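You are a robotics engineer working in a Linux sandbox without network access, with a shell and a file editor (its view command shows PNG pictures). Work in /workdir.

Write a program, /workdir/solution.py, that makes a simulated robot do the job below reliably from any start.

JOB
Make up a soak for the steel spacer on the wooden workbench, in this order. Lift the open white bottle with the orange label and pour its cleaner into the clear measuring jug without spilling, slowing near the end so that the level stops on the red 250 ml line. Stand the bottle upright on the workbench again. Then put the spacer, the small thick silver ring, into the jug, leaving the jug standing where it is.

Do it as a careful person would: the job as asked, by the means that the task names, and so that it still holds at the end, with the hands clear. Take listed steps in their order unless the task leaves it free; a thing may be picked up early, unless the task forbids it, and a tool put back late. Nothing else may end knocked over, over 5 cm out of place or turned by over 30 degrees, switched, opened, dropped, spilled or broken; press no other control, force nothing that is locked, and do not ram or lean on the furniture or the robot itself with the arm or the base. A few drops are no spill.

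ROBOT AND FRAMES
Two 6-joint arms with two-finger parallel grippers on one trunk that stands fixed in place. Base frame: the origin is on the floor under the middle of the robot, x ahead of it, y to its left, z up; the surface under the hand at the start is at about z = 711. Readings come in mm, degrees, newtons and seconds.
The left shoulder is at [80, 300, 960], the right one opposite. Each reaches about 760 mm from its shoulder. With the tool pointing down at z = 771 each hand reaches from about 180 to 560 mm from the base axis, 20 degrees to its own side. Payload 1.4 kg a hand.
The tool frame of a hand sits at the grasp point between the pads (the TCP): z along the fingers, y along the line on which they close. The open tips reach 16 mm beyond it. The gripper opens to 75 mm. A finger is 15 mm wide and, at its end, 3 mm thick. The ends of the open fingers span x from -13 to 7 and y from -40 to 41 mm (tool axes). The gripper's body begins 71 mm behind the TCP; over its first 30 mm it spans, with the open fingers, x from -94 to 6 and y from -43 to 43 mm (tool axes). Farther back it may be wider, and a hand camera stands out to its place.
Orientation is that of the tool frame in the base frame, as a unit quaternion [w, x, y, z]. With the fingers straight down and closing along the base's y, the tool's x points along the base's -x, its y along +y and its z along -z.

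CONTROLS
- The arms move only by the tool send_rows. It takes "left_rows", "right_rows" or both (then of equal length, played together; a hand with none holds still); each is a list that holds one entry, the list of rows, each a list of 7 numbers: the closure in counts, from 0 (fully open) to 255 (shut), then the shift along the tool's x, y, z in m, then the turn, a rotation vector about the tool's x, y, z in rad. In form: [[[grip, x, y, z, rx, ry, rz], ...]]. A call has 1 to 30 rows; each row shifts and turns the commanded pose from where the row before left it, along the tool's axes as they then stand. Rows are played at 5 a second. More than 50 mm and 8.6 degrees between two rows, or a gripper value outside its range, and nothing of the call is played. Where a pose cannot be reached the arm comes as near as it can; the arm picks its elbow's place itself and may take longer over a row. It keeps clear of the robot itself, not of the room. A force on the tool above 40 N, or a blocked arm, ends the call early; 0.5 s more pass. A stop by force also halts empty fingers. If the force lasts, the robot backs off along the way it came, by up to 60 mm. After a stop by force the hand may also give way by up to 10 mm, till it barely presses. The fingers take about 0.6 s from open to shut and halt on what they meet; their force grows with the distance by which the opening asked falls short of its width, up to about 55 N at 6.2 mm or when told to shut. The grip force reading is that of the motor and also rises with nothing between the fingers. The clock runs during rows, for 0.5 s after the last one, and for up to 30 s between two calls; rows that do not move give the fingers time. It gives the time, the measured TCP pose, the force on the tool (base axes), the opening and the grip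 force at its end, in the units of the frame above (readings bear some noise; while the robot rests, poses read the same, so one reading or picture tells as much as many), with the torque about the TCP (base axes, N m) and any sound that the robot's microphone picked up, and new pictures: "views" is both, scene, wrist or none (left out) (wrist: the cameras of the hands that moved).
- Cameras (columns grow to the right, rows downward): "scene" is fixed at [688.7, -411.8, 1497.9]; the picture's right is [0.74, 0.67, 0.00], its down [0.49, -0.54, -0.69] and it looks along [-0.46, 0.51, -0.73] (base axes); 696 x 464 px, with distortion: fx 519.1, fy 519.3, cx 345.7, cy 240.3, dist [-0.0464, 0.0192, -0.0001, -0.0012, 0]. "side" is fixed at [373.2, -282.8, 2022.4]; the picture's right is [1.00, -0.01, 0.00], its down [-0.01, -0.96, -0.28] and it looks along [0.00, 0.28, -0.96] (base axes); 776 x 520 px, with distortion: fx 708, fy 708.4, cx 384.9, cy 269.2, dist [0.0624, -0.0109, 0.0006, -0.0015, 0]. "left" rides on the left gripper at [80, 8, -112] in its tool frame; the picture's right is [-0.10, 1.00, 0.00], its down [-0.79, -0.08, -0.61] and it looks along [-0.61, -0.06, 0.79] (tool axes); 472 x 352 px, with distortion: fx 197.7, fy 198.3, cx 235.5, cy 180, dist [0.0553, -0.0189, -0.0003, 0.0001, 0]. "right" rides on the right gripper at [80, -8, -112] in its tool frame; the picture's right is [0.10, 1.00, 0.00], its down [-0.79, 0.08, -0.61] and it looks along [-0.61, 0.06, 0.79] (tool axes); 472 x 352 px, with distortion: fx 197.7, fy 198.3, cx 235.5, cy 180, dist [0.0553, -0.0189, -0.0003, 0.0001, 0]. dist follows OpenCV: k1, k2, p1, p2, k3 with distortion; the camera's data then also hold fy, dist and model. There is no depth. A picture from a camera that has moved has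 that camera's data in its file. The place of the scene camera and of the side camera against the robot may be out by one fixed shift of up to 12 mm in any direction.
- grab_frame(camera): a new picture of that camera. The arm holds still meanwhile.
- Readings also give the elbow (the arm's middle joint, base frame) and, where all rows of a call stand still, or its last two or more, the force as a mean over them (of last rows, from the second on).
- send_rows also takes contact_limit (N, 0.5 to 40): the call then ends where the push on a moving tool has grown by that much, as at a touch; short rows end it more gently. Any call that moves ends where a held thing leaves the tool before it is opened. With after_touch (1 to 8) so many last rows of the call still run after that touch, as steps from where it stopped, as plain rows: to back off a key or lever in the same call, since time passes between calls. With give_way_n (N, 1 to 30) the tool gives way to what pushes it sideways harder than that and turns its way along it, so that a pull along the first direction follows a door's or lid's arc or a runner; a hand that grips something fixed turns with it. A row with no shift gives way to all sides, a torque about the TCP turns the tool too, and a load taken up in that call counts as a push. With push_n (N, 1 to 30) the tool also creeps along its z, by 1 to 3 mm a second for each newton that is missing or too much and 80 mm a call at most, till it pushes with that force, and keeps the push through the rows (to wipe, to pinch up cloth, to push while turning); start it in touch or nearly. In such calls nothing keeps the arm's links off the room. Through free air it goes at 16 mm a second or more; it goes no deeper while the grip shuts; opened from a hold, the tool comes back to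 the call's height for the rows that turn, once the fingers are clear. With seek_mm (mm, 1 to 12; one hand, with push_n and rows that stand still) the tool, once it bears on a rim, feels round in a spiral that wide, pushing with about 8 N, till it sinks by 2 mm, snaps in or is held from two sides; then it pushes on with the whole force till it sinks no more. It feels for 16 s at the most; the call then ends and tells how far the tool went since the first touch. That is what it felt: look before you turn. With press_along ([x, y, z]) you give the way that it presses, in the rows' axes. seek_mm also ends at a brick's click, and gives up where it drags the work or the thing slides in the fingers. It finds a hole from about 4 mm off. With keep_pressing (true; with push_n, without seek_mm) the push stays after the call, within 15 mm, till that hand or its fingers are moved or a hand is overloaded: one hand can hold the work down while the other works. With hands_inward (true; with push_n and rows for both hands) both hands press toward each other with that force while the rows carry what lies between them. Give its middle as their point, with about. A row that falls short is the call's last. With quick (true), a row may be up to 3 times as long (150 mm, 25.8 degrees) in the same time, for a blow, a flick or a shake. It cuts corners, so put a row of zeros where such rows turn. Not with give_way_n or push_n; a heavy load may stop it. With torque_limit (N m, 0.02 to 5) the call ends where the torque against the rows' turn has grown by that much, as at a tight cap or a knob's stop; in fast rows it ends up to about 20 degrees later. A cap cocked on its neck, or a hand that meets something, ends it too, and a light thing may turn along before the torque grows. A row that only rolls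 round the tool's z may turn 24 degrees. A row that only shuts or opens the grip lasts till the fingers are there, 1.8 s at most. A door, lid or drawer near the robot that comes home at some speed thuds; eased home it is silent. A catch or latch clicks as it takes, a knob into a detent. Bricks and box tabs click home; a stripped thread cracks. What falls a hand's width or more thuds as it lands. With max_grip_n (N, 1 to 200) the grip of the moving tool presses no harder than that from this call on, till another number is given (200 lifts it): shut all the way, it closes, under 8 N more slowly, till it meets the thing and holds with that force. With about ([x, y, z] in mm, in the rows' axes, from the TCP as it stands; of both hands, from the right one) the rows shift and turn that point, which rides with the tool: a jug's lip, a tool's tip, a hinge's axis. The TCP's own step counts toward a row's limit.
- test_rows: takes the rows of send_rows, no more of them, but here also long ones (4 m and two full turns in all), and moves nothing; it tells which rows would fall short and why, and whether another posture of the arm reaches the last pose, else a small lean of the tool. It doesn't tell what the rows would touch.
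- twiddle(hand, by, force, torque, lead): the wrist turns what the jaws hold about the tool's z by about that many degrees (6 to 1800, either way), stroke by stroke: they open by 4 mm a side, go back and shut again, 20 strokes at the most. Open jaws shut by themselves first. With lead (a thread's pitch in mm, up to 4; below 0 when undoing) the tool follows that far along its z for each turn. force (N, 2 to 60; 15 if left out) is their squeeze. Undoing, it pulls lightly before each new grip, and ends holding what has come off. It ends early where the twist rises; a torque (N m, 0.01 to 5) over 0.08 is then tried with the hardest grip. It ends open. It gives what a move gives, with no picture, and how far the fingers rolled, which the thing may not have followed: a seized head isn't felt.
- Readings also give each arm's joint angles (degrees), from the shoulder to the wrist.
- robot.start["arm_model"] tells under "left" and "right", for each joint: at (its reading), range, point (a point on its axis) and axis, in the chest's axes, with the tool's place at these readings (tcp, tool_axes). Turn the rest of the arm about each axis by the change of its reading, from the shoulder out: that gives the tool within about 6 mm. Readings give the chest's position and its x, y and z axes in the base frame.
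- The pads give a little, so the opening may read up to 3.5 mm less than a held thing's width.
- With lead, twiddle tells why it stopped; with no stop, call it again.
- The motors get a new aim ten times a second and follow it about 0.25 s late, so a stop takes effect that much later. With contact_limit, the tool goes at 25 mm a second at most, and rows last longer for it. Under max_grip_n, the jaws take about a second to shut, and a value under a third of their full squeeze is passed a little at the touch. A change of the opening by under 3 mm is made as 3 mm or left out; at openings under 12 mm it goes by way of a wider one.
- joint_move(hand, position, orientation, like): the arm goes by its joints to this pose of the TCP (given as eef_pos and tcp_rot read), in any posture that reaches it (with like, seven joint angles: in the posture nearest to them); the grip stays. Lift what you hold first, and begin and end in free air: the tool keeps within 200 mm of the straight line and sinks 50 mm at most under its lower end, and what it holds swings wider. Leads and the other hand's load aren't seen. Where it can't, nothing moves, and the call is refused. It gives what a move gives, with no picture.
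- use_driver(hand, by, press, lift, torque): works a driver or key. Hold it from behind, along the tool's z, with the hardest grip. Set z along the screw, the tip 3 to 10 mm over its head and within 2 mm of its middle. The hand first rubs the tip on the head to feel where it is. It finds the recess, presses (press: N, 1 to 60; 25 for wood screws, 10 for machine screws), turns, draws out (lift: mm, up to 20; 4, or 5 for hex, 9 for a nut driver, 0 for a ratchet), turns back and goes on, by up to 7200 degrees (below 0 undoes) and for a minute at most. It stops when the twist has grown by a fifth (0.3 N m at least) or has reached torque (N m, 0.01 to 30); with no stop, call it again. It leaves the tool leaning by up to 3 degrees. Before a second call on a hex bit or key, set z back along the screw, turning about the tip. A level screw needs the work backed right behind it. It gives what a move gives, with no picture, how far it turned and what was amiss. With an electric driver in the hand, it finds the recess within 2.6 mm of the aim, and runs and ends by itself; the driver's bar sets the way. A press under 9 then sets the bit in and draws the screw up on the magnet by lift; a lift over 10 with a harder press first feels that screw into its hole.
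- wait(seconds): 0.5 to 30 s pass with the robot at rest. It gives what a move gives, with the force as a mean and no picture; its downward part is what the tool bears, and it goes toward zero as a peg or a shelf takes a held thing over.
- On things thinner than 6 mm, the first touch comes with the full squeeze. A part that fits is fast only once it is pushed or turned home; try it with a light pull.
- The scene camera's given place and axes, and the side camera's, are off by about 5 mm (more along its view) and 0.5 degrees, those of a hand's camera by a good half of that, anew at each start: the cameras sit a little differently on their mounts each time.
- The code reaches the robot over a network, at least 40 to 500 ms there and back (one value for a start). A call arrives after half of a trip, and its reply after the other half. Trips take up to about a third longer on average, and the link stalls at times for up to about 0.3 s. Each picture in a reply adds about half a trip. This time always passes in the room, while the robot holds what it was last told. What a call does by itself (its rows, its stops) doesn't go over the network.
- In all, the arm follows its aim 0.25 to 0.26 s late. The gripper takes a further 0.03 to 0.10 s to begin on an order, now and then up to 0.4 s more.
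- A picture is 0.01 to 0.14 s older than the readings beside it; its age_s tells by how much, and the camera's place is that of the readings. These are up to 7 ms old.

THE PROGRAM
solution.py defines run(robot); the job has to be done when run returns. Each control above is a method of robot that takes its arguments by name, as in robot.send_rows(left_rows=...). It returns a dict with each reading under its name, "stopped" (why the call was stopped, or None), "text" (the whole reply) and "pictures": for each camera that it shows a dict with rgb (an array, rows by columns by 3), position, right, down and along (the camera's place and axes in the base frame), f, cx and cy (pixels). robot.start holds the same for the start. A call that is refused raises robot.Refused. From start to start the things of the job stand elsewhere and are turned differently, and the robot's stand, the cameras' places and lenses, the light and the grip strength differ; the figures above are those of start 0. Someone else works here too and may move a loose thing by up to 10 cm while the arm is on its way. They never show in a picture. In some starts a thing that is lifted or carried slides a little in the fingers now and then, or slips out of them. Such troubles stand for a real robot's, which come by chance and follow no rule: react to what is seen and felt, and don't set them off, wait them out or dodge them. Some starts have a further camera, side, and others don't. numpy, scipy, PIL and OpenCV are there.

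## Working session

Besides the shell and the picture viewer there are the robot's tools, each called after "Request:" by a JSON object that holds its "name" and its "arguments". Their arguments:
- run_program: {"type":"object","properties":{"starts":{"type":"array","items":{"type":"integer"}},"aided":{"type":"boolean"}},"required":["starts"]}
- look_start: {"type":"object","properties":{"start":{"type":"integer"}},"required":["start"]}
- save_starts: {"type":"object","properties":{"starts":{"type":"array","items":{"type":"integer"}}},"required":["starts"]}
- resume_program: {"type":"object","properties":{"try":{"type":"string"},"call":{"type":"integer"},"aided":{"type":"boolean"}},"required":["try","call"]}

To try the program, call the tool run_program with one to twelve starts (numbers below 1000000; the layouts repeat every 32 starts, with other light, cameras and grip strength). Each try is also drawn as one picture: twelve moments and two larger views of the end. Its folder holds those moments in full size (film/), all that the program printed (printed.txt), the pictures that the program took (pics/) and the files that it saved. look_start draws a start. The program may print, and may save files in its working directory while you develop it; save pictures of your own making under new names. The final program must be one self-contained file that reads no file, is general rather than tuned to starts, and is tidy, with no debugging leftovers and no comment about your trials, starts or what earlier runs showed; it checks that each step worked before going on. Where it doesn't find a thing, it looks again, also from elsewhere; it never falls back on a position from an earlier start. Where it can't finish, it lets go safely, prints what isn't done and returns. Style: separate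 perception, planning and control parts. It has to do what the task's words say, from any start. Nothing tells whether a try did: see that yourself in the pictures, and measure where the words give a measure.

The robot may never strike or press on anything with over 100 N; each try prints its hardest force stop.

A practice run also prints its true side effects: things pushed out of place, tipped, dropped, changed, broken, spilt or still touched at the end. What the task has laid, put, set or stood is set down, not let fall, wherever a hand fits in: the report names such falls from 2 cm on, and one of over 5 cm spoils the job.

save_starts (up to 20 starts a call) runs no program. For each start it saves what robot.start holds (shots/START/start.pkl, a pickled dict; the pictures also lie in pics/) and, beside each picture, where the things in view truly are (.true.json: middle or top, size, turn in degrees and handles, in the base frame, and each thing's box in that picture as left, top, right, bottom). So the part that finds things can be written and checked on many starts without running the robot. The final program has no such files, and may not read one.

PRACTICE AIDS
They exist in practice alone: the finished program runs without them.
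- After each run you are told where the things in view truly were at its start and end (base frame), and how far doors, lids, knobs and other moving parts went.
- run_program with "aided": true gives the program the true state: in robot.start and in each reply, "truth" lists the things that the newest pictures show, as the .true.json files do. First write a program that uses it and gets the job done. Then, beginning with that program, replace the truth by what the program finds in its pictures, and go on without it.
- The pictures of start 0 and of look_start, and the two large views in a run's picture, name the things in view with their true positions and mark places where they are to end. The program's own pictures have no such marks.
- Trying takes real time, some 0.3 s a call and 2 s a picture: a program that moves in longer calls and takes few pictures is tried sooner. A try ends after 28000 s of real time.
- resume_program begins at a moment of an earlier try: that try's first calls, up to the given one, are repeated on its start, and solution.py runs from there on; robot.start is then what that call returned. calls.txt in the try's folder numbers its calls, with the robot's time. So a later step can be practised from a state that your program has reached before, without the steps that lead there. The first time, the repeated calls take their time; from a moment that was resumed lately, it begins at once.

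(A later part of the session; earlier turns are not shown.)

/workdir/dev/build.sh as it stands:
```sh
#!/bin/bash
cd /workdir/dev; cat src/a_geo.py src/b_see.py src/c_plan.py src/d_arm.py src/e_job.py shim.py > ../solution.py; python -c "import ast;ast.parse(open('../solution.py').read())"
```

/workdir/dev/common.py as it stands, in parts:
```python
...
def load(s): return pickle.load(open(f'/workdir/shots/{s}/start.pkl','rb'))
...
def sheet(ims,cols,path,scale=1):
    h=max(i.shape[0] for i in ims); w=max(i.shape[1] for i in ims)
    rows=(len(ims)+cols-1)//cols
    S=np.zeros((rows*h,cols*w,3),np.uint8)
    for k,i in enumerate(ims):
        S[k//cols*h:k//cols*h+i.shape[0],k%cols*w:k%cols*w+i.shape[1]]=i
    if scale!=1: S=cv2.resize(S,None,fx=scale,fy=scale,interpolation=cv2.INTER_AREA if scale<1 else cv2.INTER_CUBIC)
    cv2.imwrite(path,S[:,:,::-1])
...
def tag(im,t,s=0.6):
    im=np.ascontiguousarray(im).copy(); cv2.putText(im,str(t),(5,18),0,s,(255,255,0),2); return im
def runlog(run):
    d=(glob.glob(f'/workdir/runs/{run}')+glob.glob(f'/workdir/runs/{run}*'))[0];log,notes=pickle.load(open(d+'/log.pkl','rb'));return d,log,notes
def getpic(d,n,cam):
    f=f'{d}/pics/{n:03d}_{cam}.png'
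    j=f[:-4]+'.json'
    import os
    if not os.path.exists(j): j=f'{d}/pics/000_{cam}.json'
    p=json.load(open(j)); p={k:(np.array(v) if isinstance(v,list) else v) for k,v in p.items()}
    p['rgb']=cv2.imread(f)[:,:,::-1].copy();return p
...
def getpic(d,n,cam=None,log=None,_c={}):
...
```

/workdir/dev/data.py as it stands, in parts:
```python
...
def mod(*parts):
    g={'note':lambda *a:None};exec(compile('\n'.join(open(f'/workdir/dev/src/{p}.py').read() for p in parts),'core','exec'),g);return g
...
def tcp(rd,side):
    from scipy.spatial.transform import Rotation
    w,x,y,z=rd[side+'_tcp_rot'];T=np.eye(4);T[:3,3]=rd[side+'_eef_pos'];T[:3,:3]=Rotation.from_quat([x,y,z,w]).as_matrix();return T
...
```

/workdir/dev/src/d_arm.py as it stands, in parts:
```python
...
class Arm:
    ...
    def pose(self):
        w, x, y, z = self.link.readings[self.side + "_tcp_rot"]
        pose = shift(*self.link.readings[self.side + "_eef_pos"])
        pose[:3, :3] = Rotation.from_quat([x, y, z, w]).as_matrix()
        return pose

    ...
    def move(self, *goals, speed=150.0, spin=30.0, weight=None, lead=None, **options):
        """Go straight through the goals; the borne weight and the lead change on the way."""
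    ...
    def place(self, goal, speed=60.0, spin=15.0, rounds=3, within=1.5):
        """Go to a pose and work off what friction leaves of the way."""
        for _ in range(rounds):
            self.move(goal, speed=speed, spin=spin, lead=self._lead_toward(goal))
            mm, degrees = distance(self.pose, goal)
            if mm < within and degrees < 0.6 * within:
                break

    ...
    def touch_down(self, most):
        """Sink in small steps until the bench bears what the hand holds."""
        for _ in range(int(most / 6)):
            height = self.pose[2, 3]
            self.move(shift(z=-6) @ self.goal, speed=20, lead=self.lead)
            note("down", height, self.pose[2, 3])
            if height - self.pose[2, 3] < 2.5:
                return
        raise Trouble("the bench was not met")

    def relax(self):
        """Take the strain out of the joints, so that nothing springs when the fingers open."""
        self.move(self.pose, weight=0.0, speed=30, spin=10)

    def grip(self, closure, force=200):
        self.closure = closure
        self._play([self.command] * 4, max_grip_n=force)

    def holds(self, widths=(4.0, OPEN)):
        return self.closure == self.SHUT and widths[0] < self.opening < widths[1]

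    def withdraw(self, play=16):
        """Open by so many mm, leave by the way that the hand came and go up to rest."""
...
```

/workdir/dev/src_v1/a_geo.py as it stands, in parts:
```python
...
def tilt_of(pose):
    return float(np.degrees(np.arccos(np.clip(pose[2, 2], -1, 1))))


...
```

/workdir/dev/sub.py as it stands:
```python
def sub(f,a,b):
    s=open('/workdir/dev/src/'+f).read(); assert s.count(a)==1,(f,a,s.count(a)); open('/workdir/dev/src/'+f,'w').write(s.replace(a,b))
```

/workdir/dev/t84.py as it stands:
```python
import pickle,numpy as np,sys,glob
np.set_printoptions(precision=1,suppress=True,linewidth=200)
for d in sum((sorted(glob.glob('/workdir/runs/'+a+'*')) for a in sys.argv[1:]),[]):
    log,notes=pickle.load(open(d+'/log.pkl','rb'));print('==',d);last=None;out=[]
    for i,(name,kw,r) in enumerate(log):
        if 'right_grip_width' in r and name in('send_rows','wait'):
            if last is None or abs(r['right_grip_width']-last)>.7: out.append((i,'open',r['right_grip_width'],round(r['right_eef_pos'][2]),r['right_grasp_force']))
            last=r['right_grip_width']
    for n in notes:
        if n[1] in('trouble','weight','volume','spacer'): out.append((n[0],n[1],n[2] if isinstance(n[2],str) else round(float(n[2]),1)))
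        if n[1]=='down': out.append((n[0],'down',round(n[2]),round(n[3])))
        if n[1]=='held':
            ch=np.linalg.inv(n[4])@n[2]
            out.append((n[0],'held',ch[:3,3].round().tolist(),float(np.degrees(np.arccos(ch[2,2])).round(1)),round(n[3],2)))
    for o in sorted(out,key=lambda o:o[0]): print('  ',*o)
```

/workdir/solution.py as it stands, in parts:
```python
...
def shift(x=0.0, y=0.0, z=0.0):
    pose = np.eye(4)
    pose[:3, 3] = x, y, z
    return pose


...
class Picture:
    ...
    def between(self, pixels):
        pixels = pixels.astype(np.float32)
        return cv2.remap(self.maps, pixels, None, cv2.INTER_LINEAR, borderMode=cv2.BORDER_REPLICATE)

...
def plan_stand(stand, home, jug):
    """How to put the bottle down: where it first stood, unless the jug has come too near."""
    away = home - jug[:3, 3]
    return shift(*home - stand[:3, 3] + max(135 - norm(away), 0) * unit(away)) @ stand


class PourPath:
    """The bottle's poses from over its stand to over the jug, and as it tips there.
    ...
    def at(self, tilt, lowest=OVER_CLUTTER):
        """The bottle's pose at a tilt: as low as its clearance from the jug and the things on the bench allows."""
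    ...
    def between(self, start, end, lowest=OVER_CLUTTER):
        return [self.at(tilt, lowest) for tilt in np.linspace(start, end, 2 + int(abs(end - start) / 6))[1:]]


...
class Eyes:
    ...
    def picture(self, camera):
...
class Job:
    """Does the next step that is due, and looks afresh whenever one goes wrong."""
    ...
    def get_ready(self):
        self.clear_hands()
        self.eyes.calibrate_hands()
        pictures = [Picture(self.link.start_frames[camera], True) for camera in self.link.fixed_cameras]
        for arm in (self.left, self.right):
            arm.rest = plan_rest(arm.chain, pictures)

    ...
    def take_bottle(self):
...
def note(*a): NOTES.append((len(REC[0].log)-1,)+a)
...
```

Request:
{"name": "run_program", "arguments": {"starts": [203,110], "aided": true}}

```text
start 203: the program ran to its end; ended at 552 s after 410 calls; force stops 0; side effects: none; picture: runs/040_start203/film.png
truly, at the start (base frame, mm): bath cleaner bottle middle [380.0, -233.0, 835.0], turned 38.0 degrees; measuring jug middle [411.0, -41.0, 783.0], turned 106.0 degrees; wooden workbench top [660.0, -87.0, 711.0], turned -90.0 degrees; thick steel spacer middle [390.0, 139.0, 720.0], turned -16.0 degrees; lid middle [500.0, -380.0, 723.0], turned -90.0 degrees; red bar bush middle [610.0, -260.0, 733.0], turned -90.0 degrees; red bar bush middle [620.0, -350.0, 733.0], turned -90.0 degrees; short end link nut middle [665.0, -110.0, 759.0], turned 90.0 degrees; grease tub lid middle [730.0, -430.0, 760.0], turned -90.0 degrees; grease tub middle [730.0, -430.0, 736.0], turned -90.0 degrees; long end link middle [600.0, -56.0, 742.0], turned -90.0 degrees; two-core probe lead middle [668.0, 343.0, 714.0]; red test probe middle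 [600.0, 503.0, 722.0], turned 90.0 degrees; short end link middle [665.0, -34.0, 742.0], turned 90.0 degrees; parts bath run key middle [789.0, -178.0, 741.0], slid to -0.0 (shut 0.0, open 2.0); long end link nut middle [600.0, 45.0, 759.0], turned -90.0 degrees
truly, at the end (base frame, mm): bath cleaner bottle middle [404.0, -218.0, 835.0], turned 48.0 degrees; measuring jug middle [411.0, -41.0, 783.0], turned 106.0 degrees; wooden workbench top [660.0, -87.0, 711.0], turned -90.0 degrees; thick steel spacer middle [420.0, -58.0, 724.0], turned -68.0 degrees; lid middle [500.0, -380.0, 723.0], turned -90.0 degrees; vice jaw middle [310.0, -670.0, 781.0], slid to 0.0 (shut 0.0, open 80.0); vice screw bar middle [235.0, -670.0, 757.0], turned to 0.0 degrees (shut 0.0, open 200.0); red bar bush middle [620.0, -350.0, 733.0], turned -90.0 degrees; red test probe middle [600.0, 503.0, 722.0], turned 90.0 degrees; red bar bush middle [610.0, -260.0, 733.0], turned -90.0 degrees
truly, parts that move: parts bath run key slides from 0 (shut) to 2 (open) mm: -0 at the start, -0 to -0 on the way, -0 at the end; vice jaw slides from 0 (shut) to 80 (open) mm: 0 at the start, 0 to 0 on the way, 0 at the end; vice screw bar turns from 0 (shut) to 200 (open) degrees: 0 at the start, 0 to 0 on the way, 0 at the end; test supply power key slides from 0 (shut) to 2 (open) mm: -0 at the start, -0 to -0 on the way, -0 at the end; parts scale tare button slides from 0 (shut) to 2 (open) mm: -0 at the start, -0 to -0 on the way, -0 at the end
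staged slide 55 opening 55.1 bottle None
Starting the step again: the bottle has slid down in the fingers.
staged slide 38 opening 58.9 bottle None
Starting the step again: the bottle does not seem to sit in the hand as it was taken.
staged slide 18 opening 59.7 bottle None
The jug holds 257 ml.

start 110: the program ran to its end; ended at 623 s after 499 calls; force stops 0; side effects: none; picture: runs/040_start110/film.png
truly, at the start (base frame, mm): bath cleaner bottle middle [383.0, -254.0, 835.0], turned 161.0 degrees; measuring jug middle [437.0, -89.0, 783.0], turned 76.0 degrees; wooden workbench top [660.0, -137.0, 711.0], turned -90.0 degrees; thick steel spacer middle [359.0, 84.0, 720.0], turned 134.0 degrees; red bar bush middle [610.0, -310.0, 733.0], turned -90.0 degrees; lid middle [500.0, -430.0, 723.0], turned -90.0 degrees; red bar bush middle [620.0, -400.0, 733.0], turned -90.0 degrees; short end link nut middle [665.0, -160.0, 759.0], turned 90.0 degrees; long end link middle [600.0, -106.0, 742.0], turned -90.0 degrees; red test probe middle [600.0, 453.0, 722.0], turned 90.0 degrees; short end link middle [665.0, -84.0, 742.0], turned 90.0 degrees; grease tub lid middle [730.0, -480.0, 760.0], turned -90.0 degrees; two-core probe lead middle [668.0, 293.0, 714.0]; grease tub middle [730.0, -480.0, 736.0], turned -90.0 degrees; parts bath run key middle [789.0, -228.0, 741.0], slid to -0.0 (shut 0.0, open 2.0); long end link nut middle [600.0, -5.0, 759.0], turned -90.0 degrees
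truly, at the end (base frame, mm): bath cleaner bottle middle [393.0, -258.0, 835.0], turned -135.0 degrees; measuring jug middle [437.0, -89.0, 783.0], turned 76.0 degrees; wooden workbench top [660.0, -137.0, 711.0], turned -90.0 degrees; thick steel spacer middle [432.0, -98.0, 724.0], turned 77.0 degrees; lid middle [500.0, -430.0, 723.0], turned -90.0 degrees; vice jaw middle [310.0, -720.0, 781.0], slid to 0.0 (shut 0.0, open 80.0); vice screw bar middle [235.0, -720.0, 757.0], turned to 0.0 degrees (shut 0.0, open 200.0); red test probe middle [600.0, 453.0, 722.0], turned 90.0 degrees; red bar bush middle [620.0, -400.0, 733.0], turned -90.0 degrees; red bar bush middle [610.0, -310.0, 733.0], turned -90.0 degrees
truly, parts that move: parts bath run key slides from 0 (shut) to 2 (open) mm: -0 at the start, -0 to -0 on the way, -0 at the end; vice jaw slides from 0 (shut) to 80 (open) mm: 0 at the start, 0 to 0 on the way, 0 at the end; test supply power key slides from 0 (shut) to 2 (open) mm: -0 at the start, -0 to -0 on the way, -0 at the end; vice screw bar turns from 0 (shut) to 200 (open) degrees: 0 at the start, 0 to 0 on the way, 0 at the end; parts scale tare button slides from 0 (shut) to 2 (open) mm: -0 at the start, -0 to -0 on the way, -0 at the end
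staged slide 55 opening 55.2 bottle None
Starting the step again: the bottle has slid down in the fingers.
staged slide 38 opening 59.4 bottle None
Starting the step again: the bottle does not seem to sit in the hand as it was taken.
staged slide 18 opening 59.7 bottle None
Starting the step again: the bottle does not seem to sit in the hand as it was taken.
The jug holds 248 ml.
```

```bash
cd /workdir/dev; python t84.py 040 | cut -c1-110 | grep -v " open 7[45]" | awk '/down/{n++; last=$0; next} {if(n){print last, "(" n " steps)"; n=0} print}'; cat t42.py; cat t75.py
```

```text
== /workdir/runs/040_start110
   18 open 38.1 942 22.3
   19 open 33.9 944 22.3
   21 open 49.8 944 0.0
   52 open 59.7 841 55.8
   76 down 842 841 (3 steps)
   82 open 55.2 894 55.3
   86 down 979 979 (2 steps)
   88 open 71.1 966 0.0
   108 open 33.9 946 22.2
   111 open 49.8 946 0.2
   141 open 59.4 838 55.7
   165 down 839 838 (3 steps)
   170 open 59.4 877 55.6
   176 held [7.0, 0.0, 1.0] 2.4 0.4
   176 weight 4.9
   180 held [1.0, -7.0, -29.0] 1.4 0.17
   180 trouble the bottle does not seem to sit in the hand as it was taken
   184 held [16.0, 1.0, -2.0] 3.6 0.38
   188 held [1.0, 3.0, -2.0] 0.9 0.39
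   192 down 877 876 (1 steps)
   224 open 59.4 838 56.2
   247 down 839 838 (3 steps)
   253 open 59.7 858 55.3
   259 held [3.0, 2.0, -22.0] 0.9 0.46
   259 weight 5.5
   263 held [5.0, 3.0, -29.0] 0.9 0.54
   263 trouble the bottle does not seem to sit in the hand as it was taken
   267 held [2.0, 2.0, -25.0] 0.8 0.41
   270 held [3.0, 0.0, -22.0] 0.3 0.47
   277 down 859 858 (4 steps)
   311 open 59.4 841 55.6
   333 held [-1.0, 4.0, 0.0] 2.2 0.48
   333 weight 6.0
   337 held [1.0, 3.0, -8.0] 2.0 0.57
   341 held [1.0, 3.0, -8.0] 2.1 0.58
   359 held [4.0, 4.0, -8.0] 1.6 0.57
   384 held [7.0, 4.0, -7.0] 1.8 0.52
   434 volume 248.4
   439 held [-1.0, 4.0, 1.0] 2.2 0.43
   443 held [0.0, 3.0, 1.0] 1.6 0.46
   448 down 841 841 (3 steps)
   478 spacer 33.0
== /workdir/runs/040_start203
   21 open 35.4 949 21.0
   22 open 33.9 950 21.0
   24 open 49.9 950 0.1
   55 open 59.4 843 58.2
   79 down 843 843 (3 steps)
   85 open 55.1 898 57.3
   89 down 930 931 (2 steps)
   91 open 71.3 923 0.0
   124 open 59.4 844 57.2
   147 down 844 844 (3 steps)
   152 open 58.9 884 57.7
   158 held [7.0, -3.0, -42.0] 0.3 0.6
   158 trouble the bottle does not seem to sit in the hand as it was taken
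   161 held [6.0, -3.0, -42.0] 0.5 0.59
   165 held [7.0, -2.0, -41.0] 0.4 0.6
   171 down 884 883 (3 steps)
   205 open 59.2 843 57.8
   228 down 846 844 (2 steps)
   233 open 59.7 862 57.3
   239 held [4.0, -5.0, -20.0] 1.2 0.58
   239 weight 4.6
   243 held [8.0, -8.0, -19.0] 3.1 0.52
   246 held [8.0, -9.0, -19.0] 3.3 0.54
   264 held [18.0, -13.0, -4.0] 6.9 0.46
   268 held [24.0, -10.0, -14.0] 7.4 0.6
   271 held [22.0, -10.0, -17.0] 6.7 0.56
   296 held [26.0, -12.0, -13.0] 7.5 0.53
   340 volume 256.6
   345 held [17.0, -4.0, -26.0] 5.2 0.46
   349 held [5.0, -8.0, -43.0] 2.8 0.51
   352 held [4.0, -4.0, -18.0] 1.7 0.46
   357 down 866 867 (2 steps)
   388 spacer 33.1
"""unwrap the jug's near wall in the last gauge pictures; red line height vs waterline height"""
from data import *;G=mod('a_geo','b_see','c_plan');globals().update(G)
ims=[]
for d in sorted(sum([glob.glob('/workdir/runs/%s_*'%r) for r in sys.argv[1].split(',')],[])):
    log,notes=pickle.load(open(d+'/log.pkl','rb'))
    v=[n for n in notes if n[1]=='volume']
    if not v: continue
    gs=[n for n in notes if n[1]=='gauge' and n[0]<=v[-1][0]][-3:];g=gs[-1]
    rgb=np.mean([getpic(d,n[0])['rgb'].astype(np.float32) for n in gs],0)
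    P=Picture(getpic(d,g[0]),False);seen=turn(*g[3][:3])@g[2]@shift(*g[3][3:6]);eye=inv(seen)[:3,3]
    z=np.arange(60,15,-.25)[:,None];an=heading(eye)+np.arange(-62,62,.5)[None]
    W=Loft([4,145],[48,48+.078*141]);px=P.project(apply(seen,W.surface(z,an))).astype(np.float32)
    U=cv2.remap(rgb,px,None,cv2.INTER_CUBIC)
    red=U[...,0]-U[...,1];red=red-cv2.blur(red,(1,41));band=cv2.blur(red,(31,3))[60:130]
    r,c=np.unravel_index(band.argmax(),band.shape)
    if band.max()<9: continue
    cs=np.s_[max(c-20,0):c+20];prof=np.maximum(red[60+r-16:60+r+17,cs].mean(1),0)**2;zr=prof@z[60+r-16:60+r+17,0]/prof.sum()
    # waterline: strongest bright-over-dark step, per column block away from the mark, as a plane through the block centres
    B=cv2.blur(U.sum(-1),(15,1));st=B[:-4]-B[4:];zz=z[2:-2,0];cols=np.arange(15,235,6)
    zw=np.array([zz[70+st[70:115,k].argmax()] for k in cols]);ok=abs(cols-c)>28;A=np.c_[np.ones(len(cols)),cols/100]
    for _ in range(4):
        co=np.linalg.lstsq(A[ok],zw[ok],rcond=None)[0];ok=(abs(cols-c)>28)&(abs(zw-A@co)<max(.6,1.5*np.median(abs(zw-A@co))))
    w=co@[1,c/100]
    print(d.split('/')[-1],'gauge %.0f red %.1f water %.1f -> %.0f ml'%(v[-1][2],zr,w,250+8.03*(w-zr)),'score %.0f col %d'%(band.max(),c))
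    im=(255*(np.clip(U,0,255)/255.)**0.7).astype(np.uint8);im=np.ascontiguousarray(im)
    for zz_,col in((zr,(255,0,0)),(w,(0,255,0))): y=int((60-zz_)*4);cv2.line(im,(0,y),(8,y),col);cv2.line(im,(240,y),(248,y),col)
    ims.append(tag(im,'%s %.0f'%(d.split('start')[-1],v[-1][2])))
sheet(ims,5,'/workdir/v/a.png',1.1)
# first / last side picture round the jug for whole batches (works without logs)
from data import *;G=mod('a_geo','b_see','c_plan');globals().update(G)
import os
ims=[]
for pre in sys.argv[1].split(','):
  for d in sorted(glob.glob(f'/workdir/runs/{pre}_*'),key=lambda d:int(d.split('start')[-1])):
    s=int(d.split('start')[-1]); T=poses(truth(s%32))
    cam='side' if len(glob.glob(d+'/pics/*_side.png'))>1 else 'scene'
    f=sorted(glob.glob(d+f'/pics/*_{cam}.png'),key=lambda f:int(f.split('/')[-1].split('_')[0]))[-1]
    j=f[:-4]+'.json'
    p=json.load(open(j if os.path.exists(j) else d+f'/pics/000_{cam}.json'));p={k:(np.array(v) if isinstance(v,list) else v) for k,v in p.items()}
    p['rgb']=cv2.imread(f)[:,:,::-1].copy();P=Picture(p,True)
    c=P.project(apply(inv(P.pose),T['jug'][:3,3])).astype(int)
    im=np.pad(p['rgb'],((90,90),(90,90),(0,0)))[c[1]+20:c[1]+160,c[0]+20:c[0]+160]
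    ims.append(tag(cv2.resize(im,None,fx=1.5,fy=1.5,interpolation=cv2.INTER_CUBIC),d.split('/')[-1].replace('start',''),.5))
sheet(ims,7,'/workdir/v/a.png')
```

```bash
cd /workdir/dev; python - <<'E'
import pickle,numpy as np,glob,os
np.set_printoptions(precision=1,suppress=True,linewidth=200)
for s in(110,203):
    log,notes=pickle.load(open(f'/workdir/runs/040_start{s}/log.pkl','rb'))
    for i in range(82,92):
        name,kw,r=log[i]
        if name=='send_rows' and 'right_rows' in kw: print(s,i,len(kw['right_rows'][0]),kw['right_rows'][0][0][0],r['right_eef_pos'],r['right_grip_width'],r['right_contact_force'],r.get('sound'),[n[1] for n in notes if n[0]==i],'thud' in r['text'])
# all normal touch-downs: step sizes
for d in sorted(glob.glob('/workdir/runs/03[1238]*')):
    if not os.path.exists(d+'/log.pkl'): continue
    log,notes=pickle.load(open(d+'/log.pkl','rb'))
    dn=[n for n in notes if n[1]=='down']
    print(d[-12:],' '.join('%.1f/%.0f'%(n[2]-n[3],log[n[0]][2]['right_contact_force'][2]) for n in dn))
E
```

```text
110 82 4 255 [381.7, -260.3, 893.9] 55.2 [-3.5, 1.7, 0.1] None [] False
110 83 8 255 [381.1, -260.3, 899.1] 55.2 [1.8, -0.6, -7.3] None [] False
110 84 8 255 [380.8, -260.6, 978.8] 55.2 [-0.4, 1.4, -9.1] None [] False
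110 86 2 255 [381.7, -260.9, 979.2] 55.2 [0.6, -0.2, -3.9] None ['down'] False
110 87 8 255 [367.4, -263.1, 955.8] 55.2 [2.2, -1.2, -3.2] None [] False
110 88 4 12 [377.6, -261.3, 966.3] 71.1 [2.1, 0.5, -3.3] None [] False
110 89 6 12 [319.8, -313.8, 1022.8] 71.1 [0.1, 2.2, -2.4] None [] False
110 90 7 0 [311.1, -419.0, 1016.7] 75.0 [-2.3, 4.3, -3.7] None [] False
203 82 5 0 [373.0, -239.7, 896.1] 75.1 [0.2, 0.3, -4.9] None [] False
203 83 1 0 [374.3, -240.0, 899.3] 75.1 [1.5, 0.5, -0.5] None [] False
203 84 1 0 [373.4, -239.5, 898.2] 75.1 [5.3, -3.3, -0.8] None [] False
203 85 4 255 [374.4, -240.7, 898.3] 55.1 [1.7, 1.0, 0.5] None [] False
203 86 8 255 [371.1, -240.2, 900.3] 55.1 [1.9, 1.0, -10.2] None [] False
203 87 4 255 [370.8, -239.6, 930.3] 55.1 [0.6, -0.1, -8.5] None [] False
203 89 2 255 [372.4, -239.4, 931.1] 55.1 [3.5, -1.8, -3.3] None ['down'] False
203 90 8 255 [360.4, -243.1, 912.0] 55.1 [-0.4, -0.5, -3.5] None [] False
203 91 4 13 [369.3, -239.7, 923.3] 71.3 [0.7, -0.2, -3.0] None [] False
031_start106 5.3/-2 6.8/-2 5.8/-2 4.7/-1 0.2/0
031_start128 4.2/-1 6.4/-2 2.5/2 0.8/3
031_start129 6.8/-3 6.3/-2 2.3/1
032_start106 5.8/0 6.4/-1 6.7/-2 0.4/0
032_start110 5.9/-0 5.6/-1 1.7/2
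032_start122 6.3/-3 5.6/0 0.3/1
033_start112 6.1/-1 5.8/-1 5.3/-1 0.3/4
033_start116 5.1/-1 6.8/1 5.4/2 -0.2/1
033_start130 7.1/1 6.9/-1 2.7/1 0.1/2
033_start131 5.6/-0 6.2/0 2.0/2
033_start132 5.3/-2 6.5/1 6.0/1 2.3/3
033_start134 5.5/-1 6.1/-1 6.1/0 2.2/2
038_start114 0.5/6 4.4/-3 6.7/-4 5.1/-2 1.7/1 5.2/-1 6.3/-0 5.7/1 5.8/1 -0.1/1
038_start122 0.9/5
038_start203 5.4/0 5.5/-1 2.7/2 0.0/6
/038_start30 0.3/3 0.4/3 7.4/-2 6.1/-1 5.4/-1 5.4/0 -0.3/2
```

```bash
cd /workdir/dev; python - <<'E'
from sub import sub
sub('d_arm.py','''        """Sink in small steps until the bench bears what the hand holds."""
        for _ in range(int(most / 6)):
            height = self.pose[2, 3]
            self.move(shift(z=-6) @ self.goal, speed=20, lead=self.lead)
            note("down", height, self.pose[2, 3])
            if height - self.pose[2, 3] < 2.5:
                return
''','''        """Sink in small steps until the bench bears what the hand holds; friction may take up the first few."""
        under_way = False
        for step in range(int(most / 6)):
            height = self.pose[2, 3]
            self.move(shift(z=-6) @ self.goal, speed=20, lead=self.lead)
            note("down", height, self.pose[2, 3])
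            if height - self.pose[2, 3] > 2.5:
                under_way = True
            elif under_way or step >= 3:
                return
''')
E
cat > x_hand.py <<'E'

# ---- pictures of the held bottle from the holding hand, with staged slides ----
def _run(robot):
    J=Job(robot);J.get_ready();J.take_bottle();h=J.held;a=J.right
    def shot(tag,d):
        p=J.eyes.picture('right');note('hand',tag,d,p.pose,a.pose,h.as_taken,a.opening)
    shot('grip',0)
    path=PourPath(a.chain,plan_stand(h.stand,J.bottle_home,J.jug),J.jug);h.path=path
    w=6.0
    for d in (0,12,25,38):
        if d:
            a.move(shift(z=8+last)@h.stand@inv(h.in_hand),speed=50);a.touch_down(60);a.relax();a.grip(0)
            a.place(shift(z=d)@h.stand@inv(h.in_hand));a.grip(a.SHUT);shot('regrip',d)
        last=d
        a.move(shift(z=12)@a.goal,weight=w,speed=15);a.move(shift(z=d)@path.at(0)@inv(h.in_hand),speed=60);shot('up',d)
        if d in(0,12):
            a.move(*[shift(z=d)@p@inv(h.in_hand) for p in path.between(0,42)],speed=70,spin=12);shot('aim',d)
            a.move(*[shift(z=d)@p@inv(h.in_hand) for p in path.between(42,0)],speed=70,spin=12);shot('back',d)
    a.move(shift(z=8+last)@h.stand@inv(h.in_hand),speed=50);a.touch_down(60);a.withdraw()
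E
bash build.sh; cat x_hand.py >> ../solution.py; cat data.py
```

```text
from common import *
import sys
def mod(*parts):
    g={'note':lambda *a:None};exec(compile('\n'.join(open(f'/workdir/dev/src/{p}.py').read() for p in parts),'core','exec'),g);return g
np.set_printoptions(precision=1,suppress=True,linewidth=220)
def poses(T):
    from kin import mk,rz
    b=T['bath cleaner bottle'];j=T['measuring jug'];y=np.radians(j['yaw']);s=T['thick steel spacer']
    return dict(bottle=mk([*b['centre'][:2],711],rz(b['yaw'])),jug=mk([j['centre'][0]-15*np.cos(y),j['centre'][1]-15*np.sin(y),711],rz(j['yaw'])),spacer=mk([*s['centre'][:2],711],np.eye(3)))
COL=dict(white=(0,255,0),label=(0,255,255),hole=(255,0,255),grey=(0,0,255),face=(0,255,0),shade=(0,255,255),glass=(0,255,0),dark=(0,255,0),pool=(255,255,0),waterline=(0,255,0),surface=(255,0,0))
def draw(p,shape,seen,scale=3,size=(360,360),flip=False,im=None):
    if im is None: im=cv2.resize(p.rgb,None,fx=scale,fy=scale,interpolation=cv2.INTER_CUBIC)
    e=shape.edges(np.linalg.inv(seen)[:3,3]);u,n=p.outline(e,seen);u=(u+.5)*scale-.5
    for a,k in zip(u,e.kind): cv2.circle(im,(int(round(a[0]*8)),int(round(a[1]*8))),7,COL.get(k,(255,255,255)),-1,shift=3)
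    if size: im=cv2.getRectSubPix(im,size,tuple(map(float,np.clip((u.min(0)+u.max(0))/2,0,[im.shape[1],im.shape[0]]))))
    return im[::-1,::-1].copy() if flip else im
def masked(G,data,cam,reading,fix=None):
    from kin import pose
    p=G['Picture'](data,cam in('side','scene'))
    if fix is not None: p.pose=p.pose@fix
    for h in('left','right'):
        T=pose(reading,h);w=reading[h+'_grip_width']
        if h==cam:
            for b in G['Fingers'](w).blocks(): p.hide(G['apply'](T,b),3)
        else:
            for b in G['Chain'](h).blocks(T,w): p.hide(b)
    return p
def tcp(rd,side):
    from scipy.spatial.transform import Rotation
    w,x,y,z=rd[side+'_tcp_rot'];T=np.eye(4);T[:3,3]=rd[side+'_eef_pos'];T[:3,:3]=Rotation.from_quat([x,y,z,w]).as_matrix();return T
def mpic(G,d,log,n,pose=None,sh=None):
    raw=getpic(d,n);cam=raw['cam']
    if sh is not None: raw['rgb']=np.roll(raw['rgb'],sh,(0,1))
    p=G['Picture'](raw,cam in('side','scene'));rd=reading_at(log,n);p.cam=cam
    if pose is not None: p.pose=pose
    for side in('left','right'):
        T=tcp(rd,side);o=rd[side+'_grip_width']
        for b in [G['apply'](T,b) for b in G['Fingers'](o).blocks()] if side==cam else G['Chain'](side).blocks(T,o): p.hide(b)
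    return p
```

Request:
{"name": "run_program", "arguments": {"starts": [110,122,101,107,116,119], "aided": true}}

```text
start 110: the program ran to its end; ended at 178 s after 108 calls; force stops 0; side effects: none; picture: runs/041_start110/film.png
truly, at the start (base frame, mm): bath cleaner bottle middle [383.0, -254.0, 835.0], turned 161.0 degrees; measuring jug middle [437.0, -89.0, 783.0], turned 76.0 degrees; wooden workbench top [660.0, -137.0, 711.0], turned -90.0 degrees; thick steel spacer middle [359.0, 84.0, 720.0], turned 134.0 degrees; red bar bush middle [610.0, -310.0, 733.0], turned -90.0 degrees; lid middle [500.0, -430.0, 723.0], turned -90.0 degrees; red bar bush middle [620.0, -400.0, 733.0], turned -90.0 degrees; short end link nut middle [665.0, -160.0, 759.0], turned 90.0 degrees; long end link middle [600.0, -106.0, 742.0], turned -90.0 degrees; red test probe middle [600.0, 453.0, 722.0], turned 90.0 degrees; short end link middle [665.0, -84.0, 742.0], turned 90.0 degrees; grease tub lid middle [730.0, -480.0, 760.0], turned -90.0 degrees; two-core probe lead middle [668.0, 293.0, 714.0]; grease tub middle [730.0, -480.0, 736.0], turned -90.0 degrees; parts bath run key middle [789.0, -228.0, 741.0], slid to -0.0 (shut 0.0, open 2.0); long end link nut middle [600.0, -5.0, 759.0], turned -90.0 degrees
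truly, at the end (base frame, mm): bath cleaner bottle middle [411.0, -254.0, 835.0], turned -143.0 degrees; measuring jug middle [437.0, -89.0, 783.0], turned 76.0 degrees; wooden workbench top [660.0, -137.0, 711.0], turned -90.0 degrees; thick steel spacer middle [359.0, 84.0, 720.0], turned 134.0 degrees; lid middle [500.0, -430.0, 723.0], turned -90.0 degrees; vice jaw middle [310.0, -720.0, 781.0], slid to 0.0 (shut 0.0, open 80.0); vice screw bar middle [235.0, -720.0, 757.0], turned to 0.0 degrees (shut 0.0, open 200.0); red test probe middle [600.0, 453.0, 722.0], turned 90.0 degrees; red bar bush middle [620.0, -400.0, 733.0], turned -90.0 degrees; red bar bush middle [610.0, -310.0, 733.0], turned -90.0 degrees
truly, parts that move: parts bath run key slides from 0 (shut) to 2 (open) mm: -0 at the start, -0 to -0 on the way, -0 at the end; vice jaw slides from 0 (shut) to 80 (open) mm: 0 at the start, 0 to 0 on the way, 0 at the end; test supply power key slides from 0 (shut) to 2 (open) mm: -0 at the start, -0 to -0 on the way, -0 at the end; vice screw bar turns from 0 (shut) to 200 (open) degrees: 0 at the start, 0 to 0 on the way, 0 at the end

start 122: the program ran to its end; ended at 133 s after 86 calls; force stops 0; side effects: none; picture: runs/041_start122/film.png
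truly, at the start (base frame, mm): bath cleaner bottle middle [377.0, -252.0, 835.0], turned 51.0 degrees; measuring jug middle [433.0, -42.0, 783.0], turned -111.0 degrees; wooden workbench top [660.0, -137.0, 711.0], turned -90.0 degrees; thick steel spacer middle [468.0, 196.0, 720.0], turned -156.0 degrees; red bar bush middle [610.0, -310.0, 733.0], turned -90.0 degrees; lid middle [500.0, -430.0, 723.0], turned -90.0 degrees; red bar bush middle [620.0, -400.0, 733.0], turned -90.0 degrees; short end link nut middle [665.0, -160.0, 759.0], turned 90.0 degrees; long end link middle [600.0, -106.0, 742.0], turned -90.0 degrees; red test probe middle [600.0, 453.0, 722.0], turned 90.0 degrees; short end link middle [665.0, -84.0, 742.0], turned 90.0 degrees; grease tub lid middle [730.0, -480.0, 760.0], turned -90.0 degrees; two-core probe lead middle [668.0, 293.0, 714.0]; grease tub middle [730.0, -480.0, 736.0], turned -90.0 degrees; parts bath run key middle [789.0, -228.0, 741.0], slid to -0.0 (shut 0.0, open 2.0); long end link nut middle [600.0, -5.0, 759.0], turned -90.0 degrees
truly, at the end (base frame, mm): bath cleaner bottle middle [397.0, -239.0, 835.0], turned 46.0 degrees; measuring jug middle [433.0, -42.0, 783.0], turned -111.0 degrees; wooden workbench top [660.0, -137.0, 711.0], turned -90.0 degrees; thick steel spacer middle [468.0, 196.0, 720.0], turned -156.0 degrees; lid middle [500.0, -430.0, 723.0], turned -90.0 degrees; vice jaw middle [310.0, -720.0, 781.0], slid to 0.0 (shut 0.0, open 80.0); vice screw bar middle [235.0, -720.0, 757.0], turned to 0.0 degrees (shut 0.0, open 200.0); red test probe middle [600.0, 453.0, 722.0], turned 90.0 degrees; red bar bush middle [620.0, -400.0, 733.0], turned -90.0 degrees; red bar bush middle [610.0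, -310.0, 733.0], turned -90.0 degrees
truly, parts that move: parts bath run key slides from 0 (shut) to 2 (open) mm: -0 at the start, -0 to -0 on the way, -0 at the end; vice jaw slides from 0 (shut) to 80 (open) mm: 0 at the start, 0 to 0 on the way, 0 at the end; test supply power key slides from 0 (shut) to 2 (open) mm: -0 at the start, -0 to -0 on the way, -0 at the end; vice screw bar turns from 0 (shut) to 200 (open) degrees: 0 at the start, 0 to 0 on the way, 0 at the end; parts scale tare button slides from 0 (shut) to 2 (open) mm: -0 at the start, -0 to -0 on the way, -0 at the end

start 101: the program ran to its end; ended at 204 s after 114 calls; force stops 0; side effects: none; picture: runs/041_start101/film.png
truly, at the start (base frame, mm): bath cleaner bottle middle [471.0, -285.0, 835.0], turned 173.0 degrees; measuring jug middle [505.0, 28.0, 783.0], turned 148.0 degrees; wooden workbench top [710.0, -87.0, 711.0], turned -90.0 degrees; thick steel spacer middle [466.0, 252.0, 720.0], turned -171.0 degrees; lid middle [550.0, -380.0, 723.0], turned -90.0 degrees; red test probe middle [650.0, 503.0, 722.0], turned 90.0 degrees; two-core probe lead middle [718.0, 343.0, 714.0]; long end link nut middle [650.0, 45.0, 759.0], turned -90.0 degrees; red bar bush middle [660.0, -260.0, 733.0], turned -90.0 degrees; red bar bush middle [670.0, -350.0, 733.0], turned -90.0 degrees; test supply power key middle [805.0, 424.0, 738.0], slid to -0.0 (shut 0.0, open 2.0)
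truly, at the end (base frame, mm): bath cleaner bottle middle [516.0, -288.0, 835.0], turned -151.0 degrees; measuring jug middle [505.0, 28.0, 783.0], turned 148.0 degrees; wooden workbench top [710.0, -87.0, 711.0], turned -90.0 degrees; thick steel spacer middle [466.0, 252.0, 720.0], turned -171.0 degrees; vice screw bar middle [285.0, -670.0, 757.0], turned to 0.0 degrees (shut 0.0, open 200.0); vice jaw middle [360.0, -670.0, 781.0], slid to 0.0 (shut 0.0, open 80.0)
truly, parts that move: test supply power key slides from 0 (shut) to 2 (open) mm: -0 at the start, -0 to -0 on the way, -0 at the end; vice jaw slides from 0 (shut) to 80 (open) mm: 0 at the start, 0 to 0 on the way, 0 at the end; parts bath run key slides from 0 (shut) to 2 (open) mm: -0 at the start, -0 to -0 on the way, -0 at the end; parts scale tare button slides from 0 (shut) to 2 (open) mm: -0 at the start, -0 to -0 on the way, -0 at the end; vice screw bar turns from 0 (shut) to 200 (open) degrees: 0 at the start, 0 to 0 on the way, 0 at the end

start 107: the program ran to its end; ended at 105 s after 57 calls; force stops 0; side effects: none; picture: runs/041_start107/film.png
truly, at the start (base frame, mm): bath cleaner bottle middle [380.0, -233.0, 835.0], turned 38.0 degrees; measuring jug middle [411.0, -41.0, 783.0], turned 106.0 degrees; wooden workbench top [660.0, -87.0, 711.0], turned -90.0 degrees; thick steel spacer middle [390.0, 139.0, 720.0], turned -16.0 degrees; lid middle [500.0, -380.0, 723.0], turned -90.0 degrees; red bar bush middle [610.0, -260.0, 733.0], turned -90.0 degrees; red bar bush middle [620.0, -350.0, 733.0], turned -90.0 degrees; short end link nut middle [665.0, -110.0, 759.0], turned 90.0 degrees; grease tub lid middle [730.0, -430.0, 760.0],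 turned -90.0 degrees; grease tub middle [730.0, -430.0, 736.0], turned -90.0 degrees; long end link middle [600.0, -56.0, 742.0], turned -90.0 degrees; two-core probe lead middle [668.0, 343.0, 714.0]; red test probe middle [600.0, 503.0, 722.0], turned 90.0 degrees; short end link middle [665.0, -34.0, 742.0], turned 90.0 degrees; parts bath run key middle [789.0, -178.0, 741.0], slid to -0.0 (shut 0.0, open 2.0); long end link nut middle [600.0, 45.0, 759.0], turned -90.0 degrees
truly, at the end (base frame, mm): bath cleaner bottle middle [447.0, -238.0, 835.0], turned 41.0 degrees; measuring jug middle [411.0, -41.0, 783.0], turned 106.0 degrees; wooden workbench top [660.0, -87.0, 711.0], turned -90.0 degrees; thick steel spacer middle [390.0, 139.0, 720.0], turned -16.0 degrees; red bar bush middle [610.0, -260.0, 733.0], turned -90.0 degrees; lid middle [500.0, -380.0, 723.0], turned -90.0 degrees; short end link nut middle [665.0, -110.0, 759.0], turned 90.0 degrees; long end link middle [600.0, -56.0, 742.0], turned -90.0 degrees; red bar bush middle [620.0, -350.0, 733.0], turned -90.0 degrees; long end link nut middle [600.0, 45.0, 759.0], turned -90.0 degrees; short end link middle [665.0, -34.0, 742.0], turned 90.0 degrees; parts bath run key middle [789.0, -178.0, 741.0], slid to -0.0 (shut 0.0, open 2.0); red test probe middle [600.0, 503.0, 722.0], turned 90.0 degrees; grease tub lid middle [730.0, -430.0, 760.0], turned -90.0 degrees
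truly, parts that move: parts bath run key slides from 0 (shut) to 2 (open) mm: -0 at the start, -0 to -0 on the way, -0 at the end; vice jaw slides from 0 (shut) to 80 (open) mm: 0 at the start, 0 to 0 on the way, 0 at the end; test supply power key slides from 0 (shut) to 2 (open) mm: -0 at the start, -0 to -0 on the way, -0 at the end; parts scale tare button slides from 0 (shut) to 2 (open) mm: -0 at the start, -0 to -0 on the way, -0 at the end; vice screw bar turns from 0 (shut) to 200 (open) degrees: 0 at the start, 0 to 0 on the way, 0 at the end
Traceback (most recent call last):
  File "solution.py", line 1823, in run
    try: _run(r)
         ~~~~^^^
  File "solution.py", line 1843, in _run
    a.move(*[shift(z=d)@p@inv(h.in_hand) for p in path.between(42,0)],speed=70,spin=12);shot('back',d)
    ~~~~~~^^^^^^^^^^^^^^^^^^^^^^^^^^^^^^^^^^^^^^^^^^^^^^^^^^^^^^^^^^^^^^^^^^^^^^^^^^^^^
  File "solution.py", line 1286, in move
    self._play(commands, **options)
    ~~~~~~~~~~^^^^^^^^^^^^^^^^^^^^^
  File "solution.py", line 1269, in _play
    raise Trouble(f"a move ended early ({stopped})")
<run_path>.Trouble: a move ended early (stopped in row 8 (right hand): the held thing left the tool; the commanded pose is now the measured one)

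start 116: the program ran to its end; ended at 182 s after 111 calls; force stops 0; side effects: none; picture: runs/041_start116/film.png
truly, at the start (base frame, mm): bath cleaner bottle middle [439.0, -302.0, 835.0], turned -8.0 degrees; measuring jug middle [465.0, -13.0, 783.0], turned 33.0 degrees; wooden workbench top [660.0, -137.0, 711.0], turned -90.0 degrees; thick steel spacer middle [334.0, 126.0, 720.0], turned -167.0 degrees; vice jaw middle [310.0, -720.0, 781.0], slid to 0.0 (shut 0.0, open 80.0); vice screw bar middle [235.0, -720.0, 757.0], turned to 0.0 degrees (shut 0.0, open 200.0); lid middle [500.0, -430.0, 723.0], turned -90.0 degrees; red test probe middle [600.0, 453.0, 722.0], turned 90.0 degrees; two-core probe lead middle [668.0, 293.0, 714.0]; steel parts dish middle [590.0, -670.0, 732.0], turned -90.0 degrees; long end link nut middle [600.0, -5.0, 759.0], turned -90.0 degrees; test supply power key middle [755.0, 374.0, 738.0], slid to -0.0 (shut 0.0, open 2.0); red bar bush middle [620.0, -400.0, 733.0], turned -90.0 degrees; red bar bush middle [610.0, -310.0, 733.0], turned -90.0 degrees
truly, at the end (base frame, mm): bath cleaner bottle middle [460.0, -304.0, 835.0], turned 37.0 degrees; measuring jug middle [465.0, -13.0, 783.0], turned 33.0 degrees; wooden workbench top [660.0, -137.0, 711.0], turned -90.0 degrees; thick steel spacer middle [334.0, 126.0, 720.0], turned -167.0 degrees; lid middle [500.0, -430.0, 723.0], turned -90.0 degrees; vice jaw middle [310.0, -720.0, 781.0], slid to 0.0 (shut 0.0, open 80.0); vice screw bar middle [235.0, -720.0, 757.0], turned to 0.0 degrees (shut 0.0, open 200.0); red test probe middle [600.0, 453.0, 722.0], turned 90.0 degrees; red bar bush middle [620.0, -400.0, 733.0], turned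 -90.0 degrees; red bar bush middle [610.0, -310.0, 733.0], turned -90.0 degrees
truly, parts that move: vice jaw slides from 0 (shut) to 80 (open) mm: 0 at the start, 0 to 0 on the way, 0 at the end; vice screw bar turns from 0 (shut) to 200 (open) degrees: 0 at the start, 0 to 0 on the way, 0 at the end; test supply power key slides from 0 (shut) to 2 (open) mm: -0 at the start, -0 to -0 on the way, -0 at the end; parts bath run key slides from 0 (shut) to 2 (open) mm: -0 at the start, -0 to -0 on the way, -0 at the end; parts scale tare button slides from 0 (shut) to 2 (open) mm: -0 at the start, -0 to -0 on the way, -0 at the end

start 119: the program ran to its end; ended at 197 s after 105 calls; force stops 0; side effects: none; picture: runs/041_start119/film.png
truly, at the start (base frame, mm): bath cleaner bottle middle [381.0, -282.0, 835.0], turned 170.0 degrees; measuring jug middle [419.0, 38.0, 783.0], turned -4.0 degrees; wooden workbench top [660.0, -87.0, 711.0], turned -90.0 degrees; thick steel spacer middle [394.0, 242.0, 720.0], turned 29.0 degrees; lid middle [500.0, -380.0, 723.0], turned -90.0 degrees; red bar bush middle [610.0, -260.0, 733.0], turned -90.0 degrees; red bar bush middle [620.0, -350.0, 733.0], turned -90.0 degrees; short end link nut middle [665.0, -110.0, 759.0], turned 90.0 degrees; grease tub lid middle [730.0, -430.0, 760.0], turned -90.0 degrees; grease tub middle [730.0, -430.0, 736.0], turned -90.0 degrees; long end link middle [600.0, -56.0, 742.0], turned -90.0 degrees; two-core probe lead middle [668.0, 343.0, 714.0]; red test probe middle [600.0, 503.0, 722.0], turned 90.0 degrees; short end link middle [665.0, -34.0, 742.0], turned 90.0 degrees; parts bath run key middle [789.0, -178.0, 741.0], slid to -0.0 (shut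 0.0, open 2.0); long end link nut middle [600.0, 45.0, 759.0], turned -90.0 degrees
truly, at the end (base frame, mm): bath cleaner bottle middle [402.0, -286.0, 835.0], turned -143.0 degrees; measuring jug middle [419.0, 38.0, 783.0], turned -4.0 degrees; wooden workbench top [660.0, -87.0, 711.0], turned -90.0 degrees; thick steel spacer middle [394.0, 242.0, 720.0], turned 29.0 degrees; vice jaw middle [310.0, -670.0, 781.0], slid to 0.0 (shut 0.0, open 80.0); lid middle [500.0, -380.0, 723.0], turned -90.0 degrees; vice screw bar middle [235.0, -670.0, 757.0], turned to 0.0 degrees (shut 0.0, open 200.0); red test probe middle [600.0, 503.0, 722.0], turned 90.0 degrees; red bar bush middle [620.0, -350.0, 733.0], turned -90.0 degrees; red bar bush middle [610.0, -260.0, 733.0], turned -90.0 degrees
truly, parts that move: parts bath run key slides from 0 (shut) to 2 (open) mm: -0 at the start, -0 to -0 on the way, -0 at the end; vice screw bar turns from 0 (shut) to 200 (open) degrees: 0 at the start, 0 to 0 on the way, 0 at the end; test supply power key slides from 0 (shut) to 2 (open) mm: -0 at the start, -0 to -0 on the way, -0 at the end; parts scale tare button slides from 0 (shut) to 2 (open) mm: -0 at the start, -0 to -0 on the way, -0 at the end; vice jaw slides from 0 (shut) to 80 (open) mm: 0 at the start, 0 to 0 on the way, 0 at the end
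```

```bash
cd /workdir/dev; cat > t85.py <<'E'
from data import *;G=mod('a_geo','b_see','c_plan');globals().update(G)
ims=[]
for s in (110,101,116):
    d,log,notes=runlog('041_start%d'%s)
    for n in notes:
        if n[1]=='hand' and (n[2],n[3]) in(('grip',0),('up',0),('aim',0),('up',25),('up',38)):
            ims.append(tag(cv2.resize(getpic(d,n[0])['rgb'][::-1,::-1].copy(),None,fx=.6,fy=.6),'%d %s %d'%(s,n[2],n[3])))
sheet(ims,5,'/workdir/v/a.png')
d,log,notes=runlog('041_start107')
for name,kw,r in log[-5:]:
    if 'right_eef_pos' in r: print(name,r['right_eef_pos'],r['right_grip_width'],r['right_grasp_force'],r['right_contact_force'],r['clock'],r.get('stopped'),len(kw.get('right_rows',[[]])[0]))
h=[n for n in notes if n[1]=='hand'][-1];r=log[-1][2];print('tilt at stop',tilt_of(tcp(r,'right')@h[6]),(tcp(r,'right')@h[6])[:3,3]); print(log[-1][2]['text'][-600:])
E
python t85.py
```

```text
send_rows [404.9, -154.0, 945.7] 49.6 51.4 [-1.9, -4.2, -5.8] 100.4 None 24
send_rows [425.3, -179.6, 963.8] 0.0 35.3 [0.2, 2.4, 2.0] 103.2 stopped in row 8 (right hand): the held thing left the tool; the commanded pose is now the measured one 24
wait [425.3, -179.4, 963.7] 0.0 34.9 [-0.1, 0.4, 0.1] 104.5 None 0
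tilt at stop 28.83834022267827 [ 456.2 -235.3  844.5]
 [0.0, -0.01, 0.02]
left_grip_width: 75.0
left_grasp_force: 0.0
left_joint angles: [-32.4, -7.7, 0.0, 103.0, 68.4, 67.0, -53.7]
left_elbow: [47.1, 292.1, 1222.0]
right_eef_pos: [425.3, -179.4, 963.7]
right_tcp_rot: [0.433, -0.421, 0.796, -0.031]
right_contact_force: [-0.1, 0.4, 0.1]
right_mean force: [-0.33, 0.39, 0.14]
right_torque: [-0.02, -0.03, 0.02]
right_grip_width: 0.0
right_grasp_force: 34.9
right_joint angles: [20.9, -9.0, 0.0, 130.8, 6.8, 87.7, -33.7]
right_elbow: [40.0, -307.9, 1220.9]
chest position: [-0.1, 0.1, 960.1]
chest axes: [[1.0, 0.0, 0.0], [0.0, 1.0, 0.0], [0.0, 0.0, 1.0]]
```

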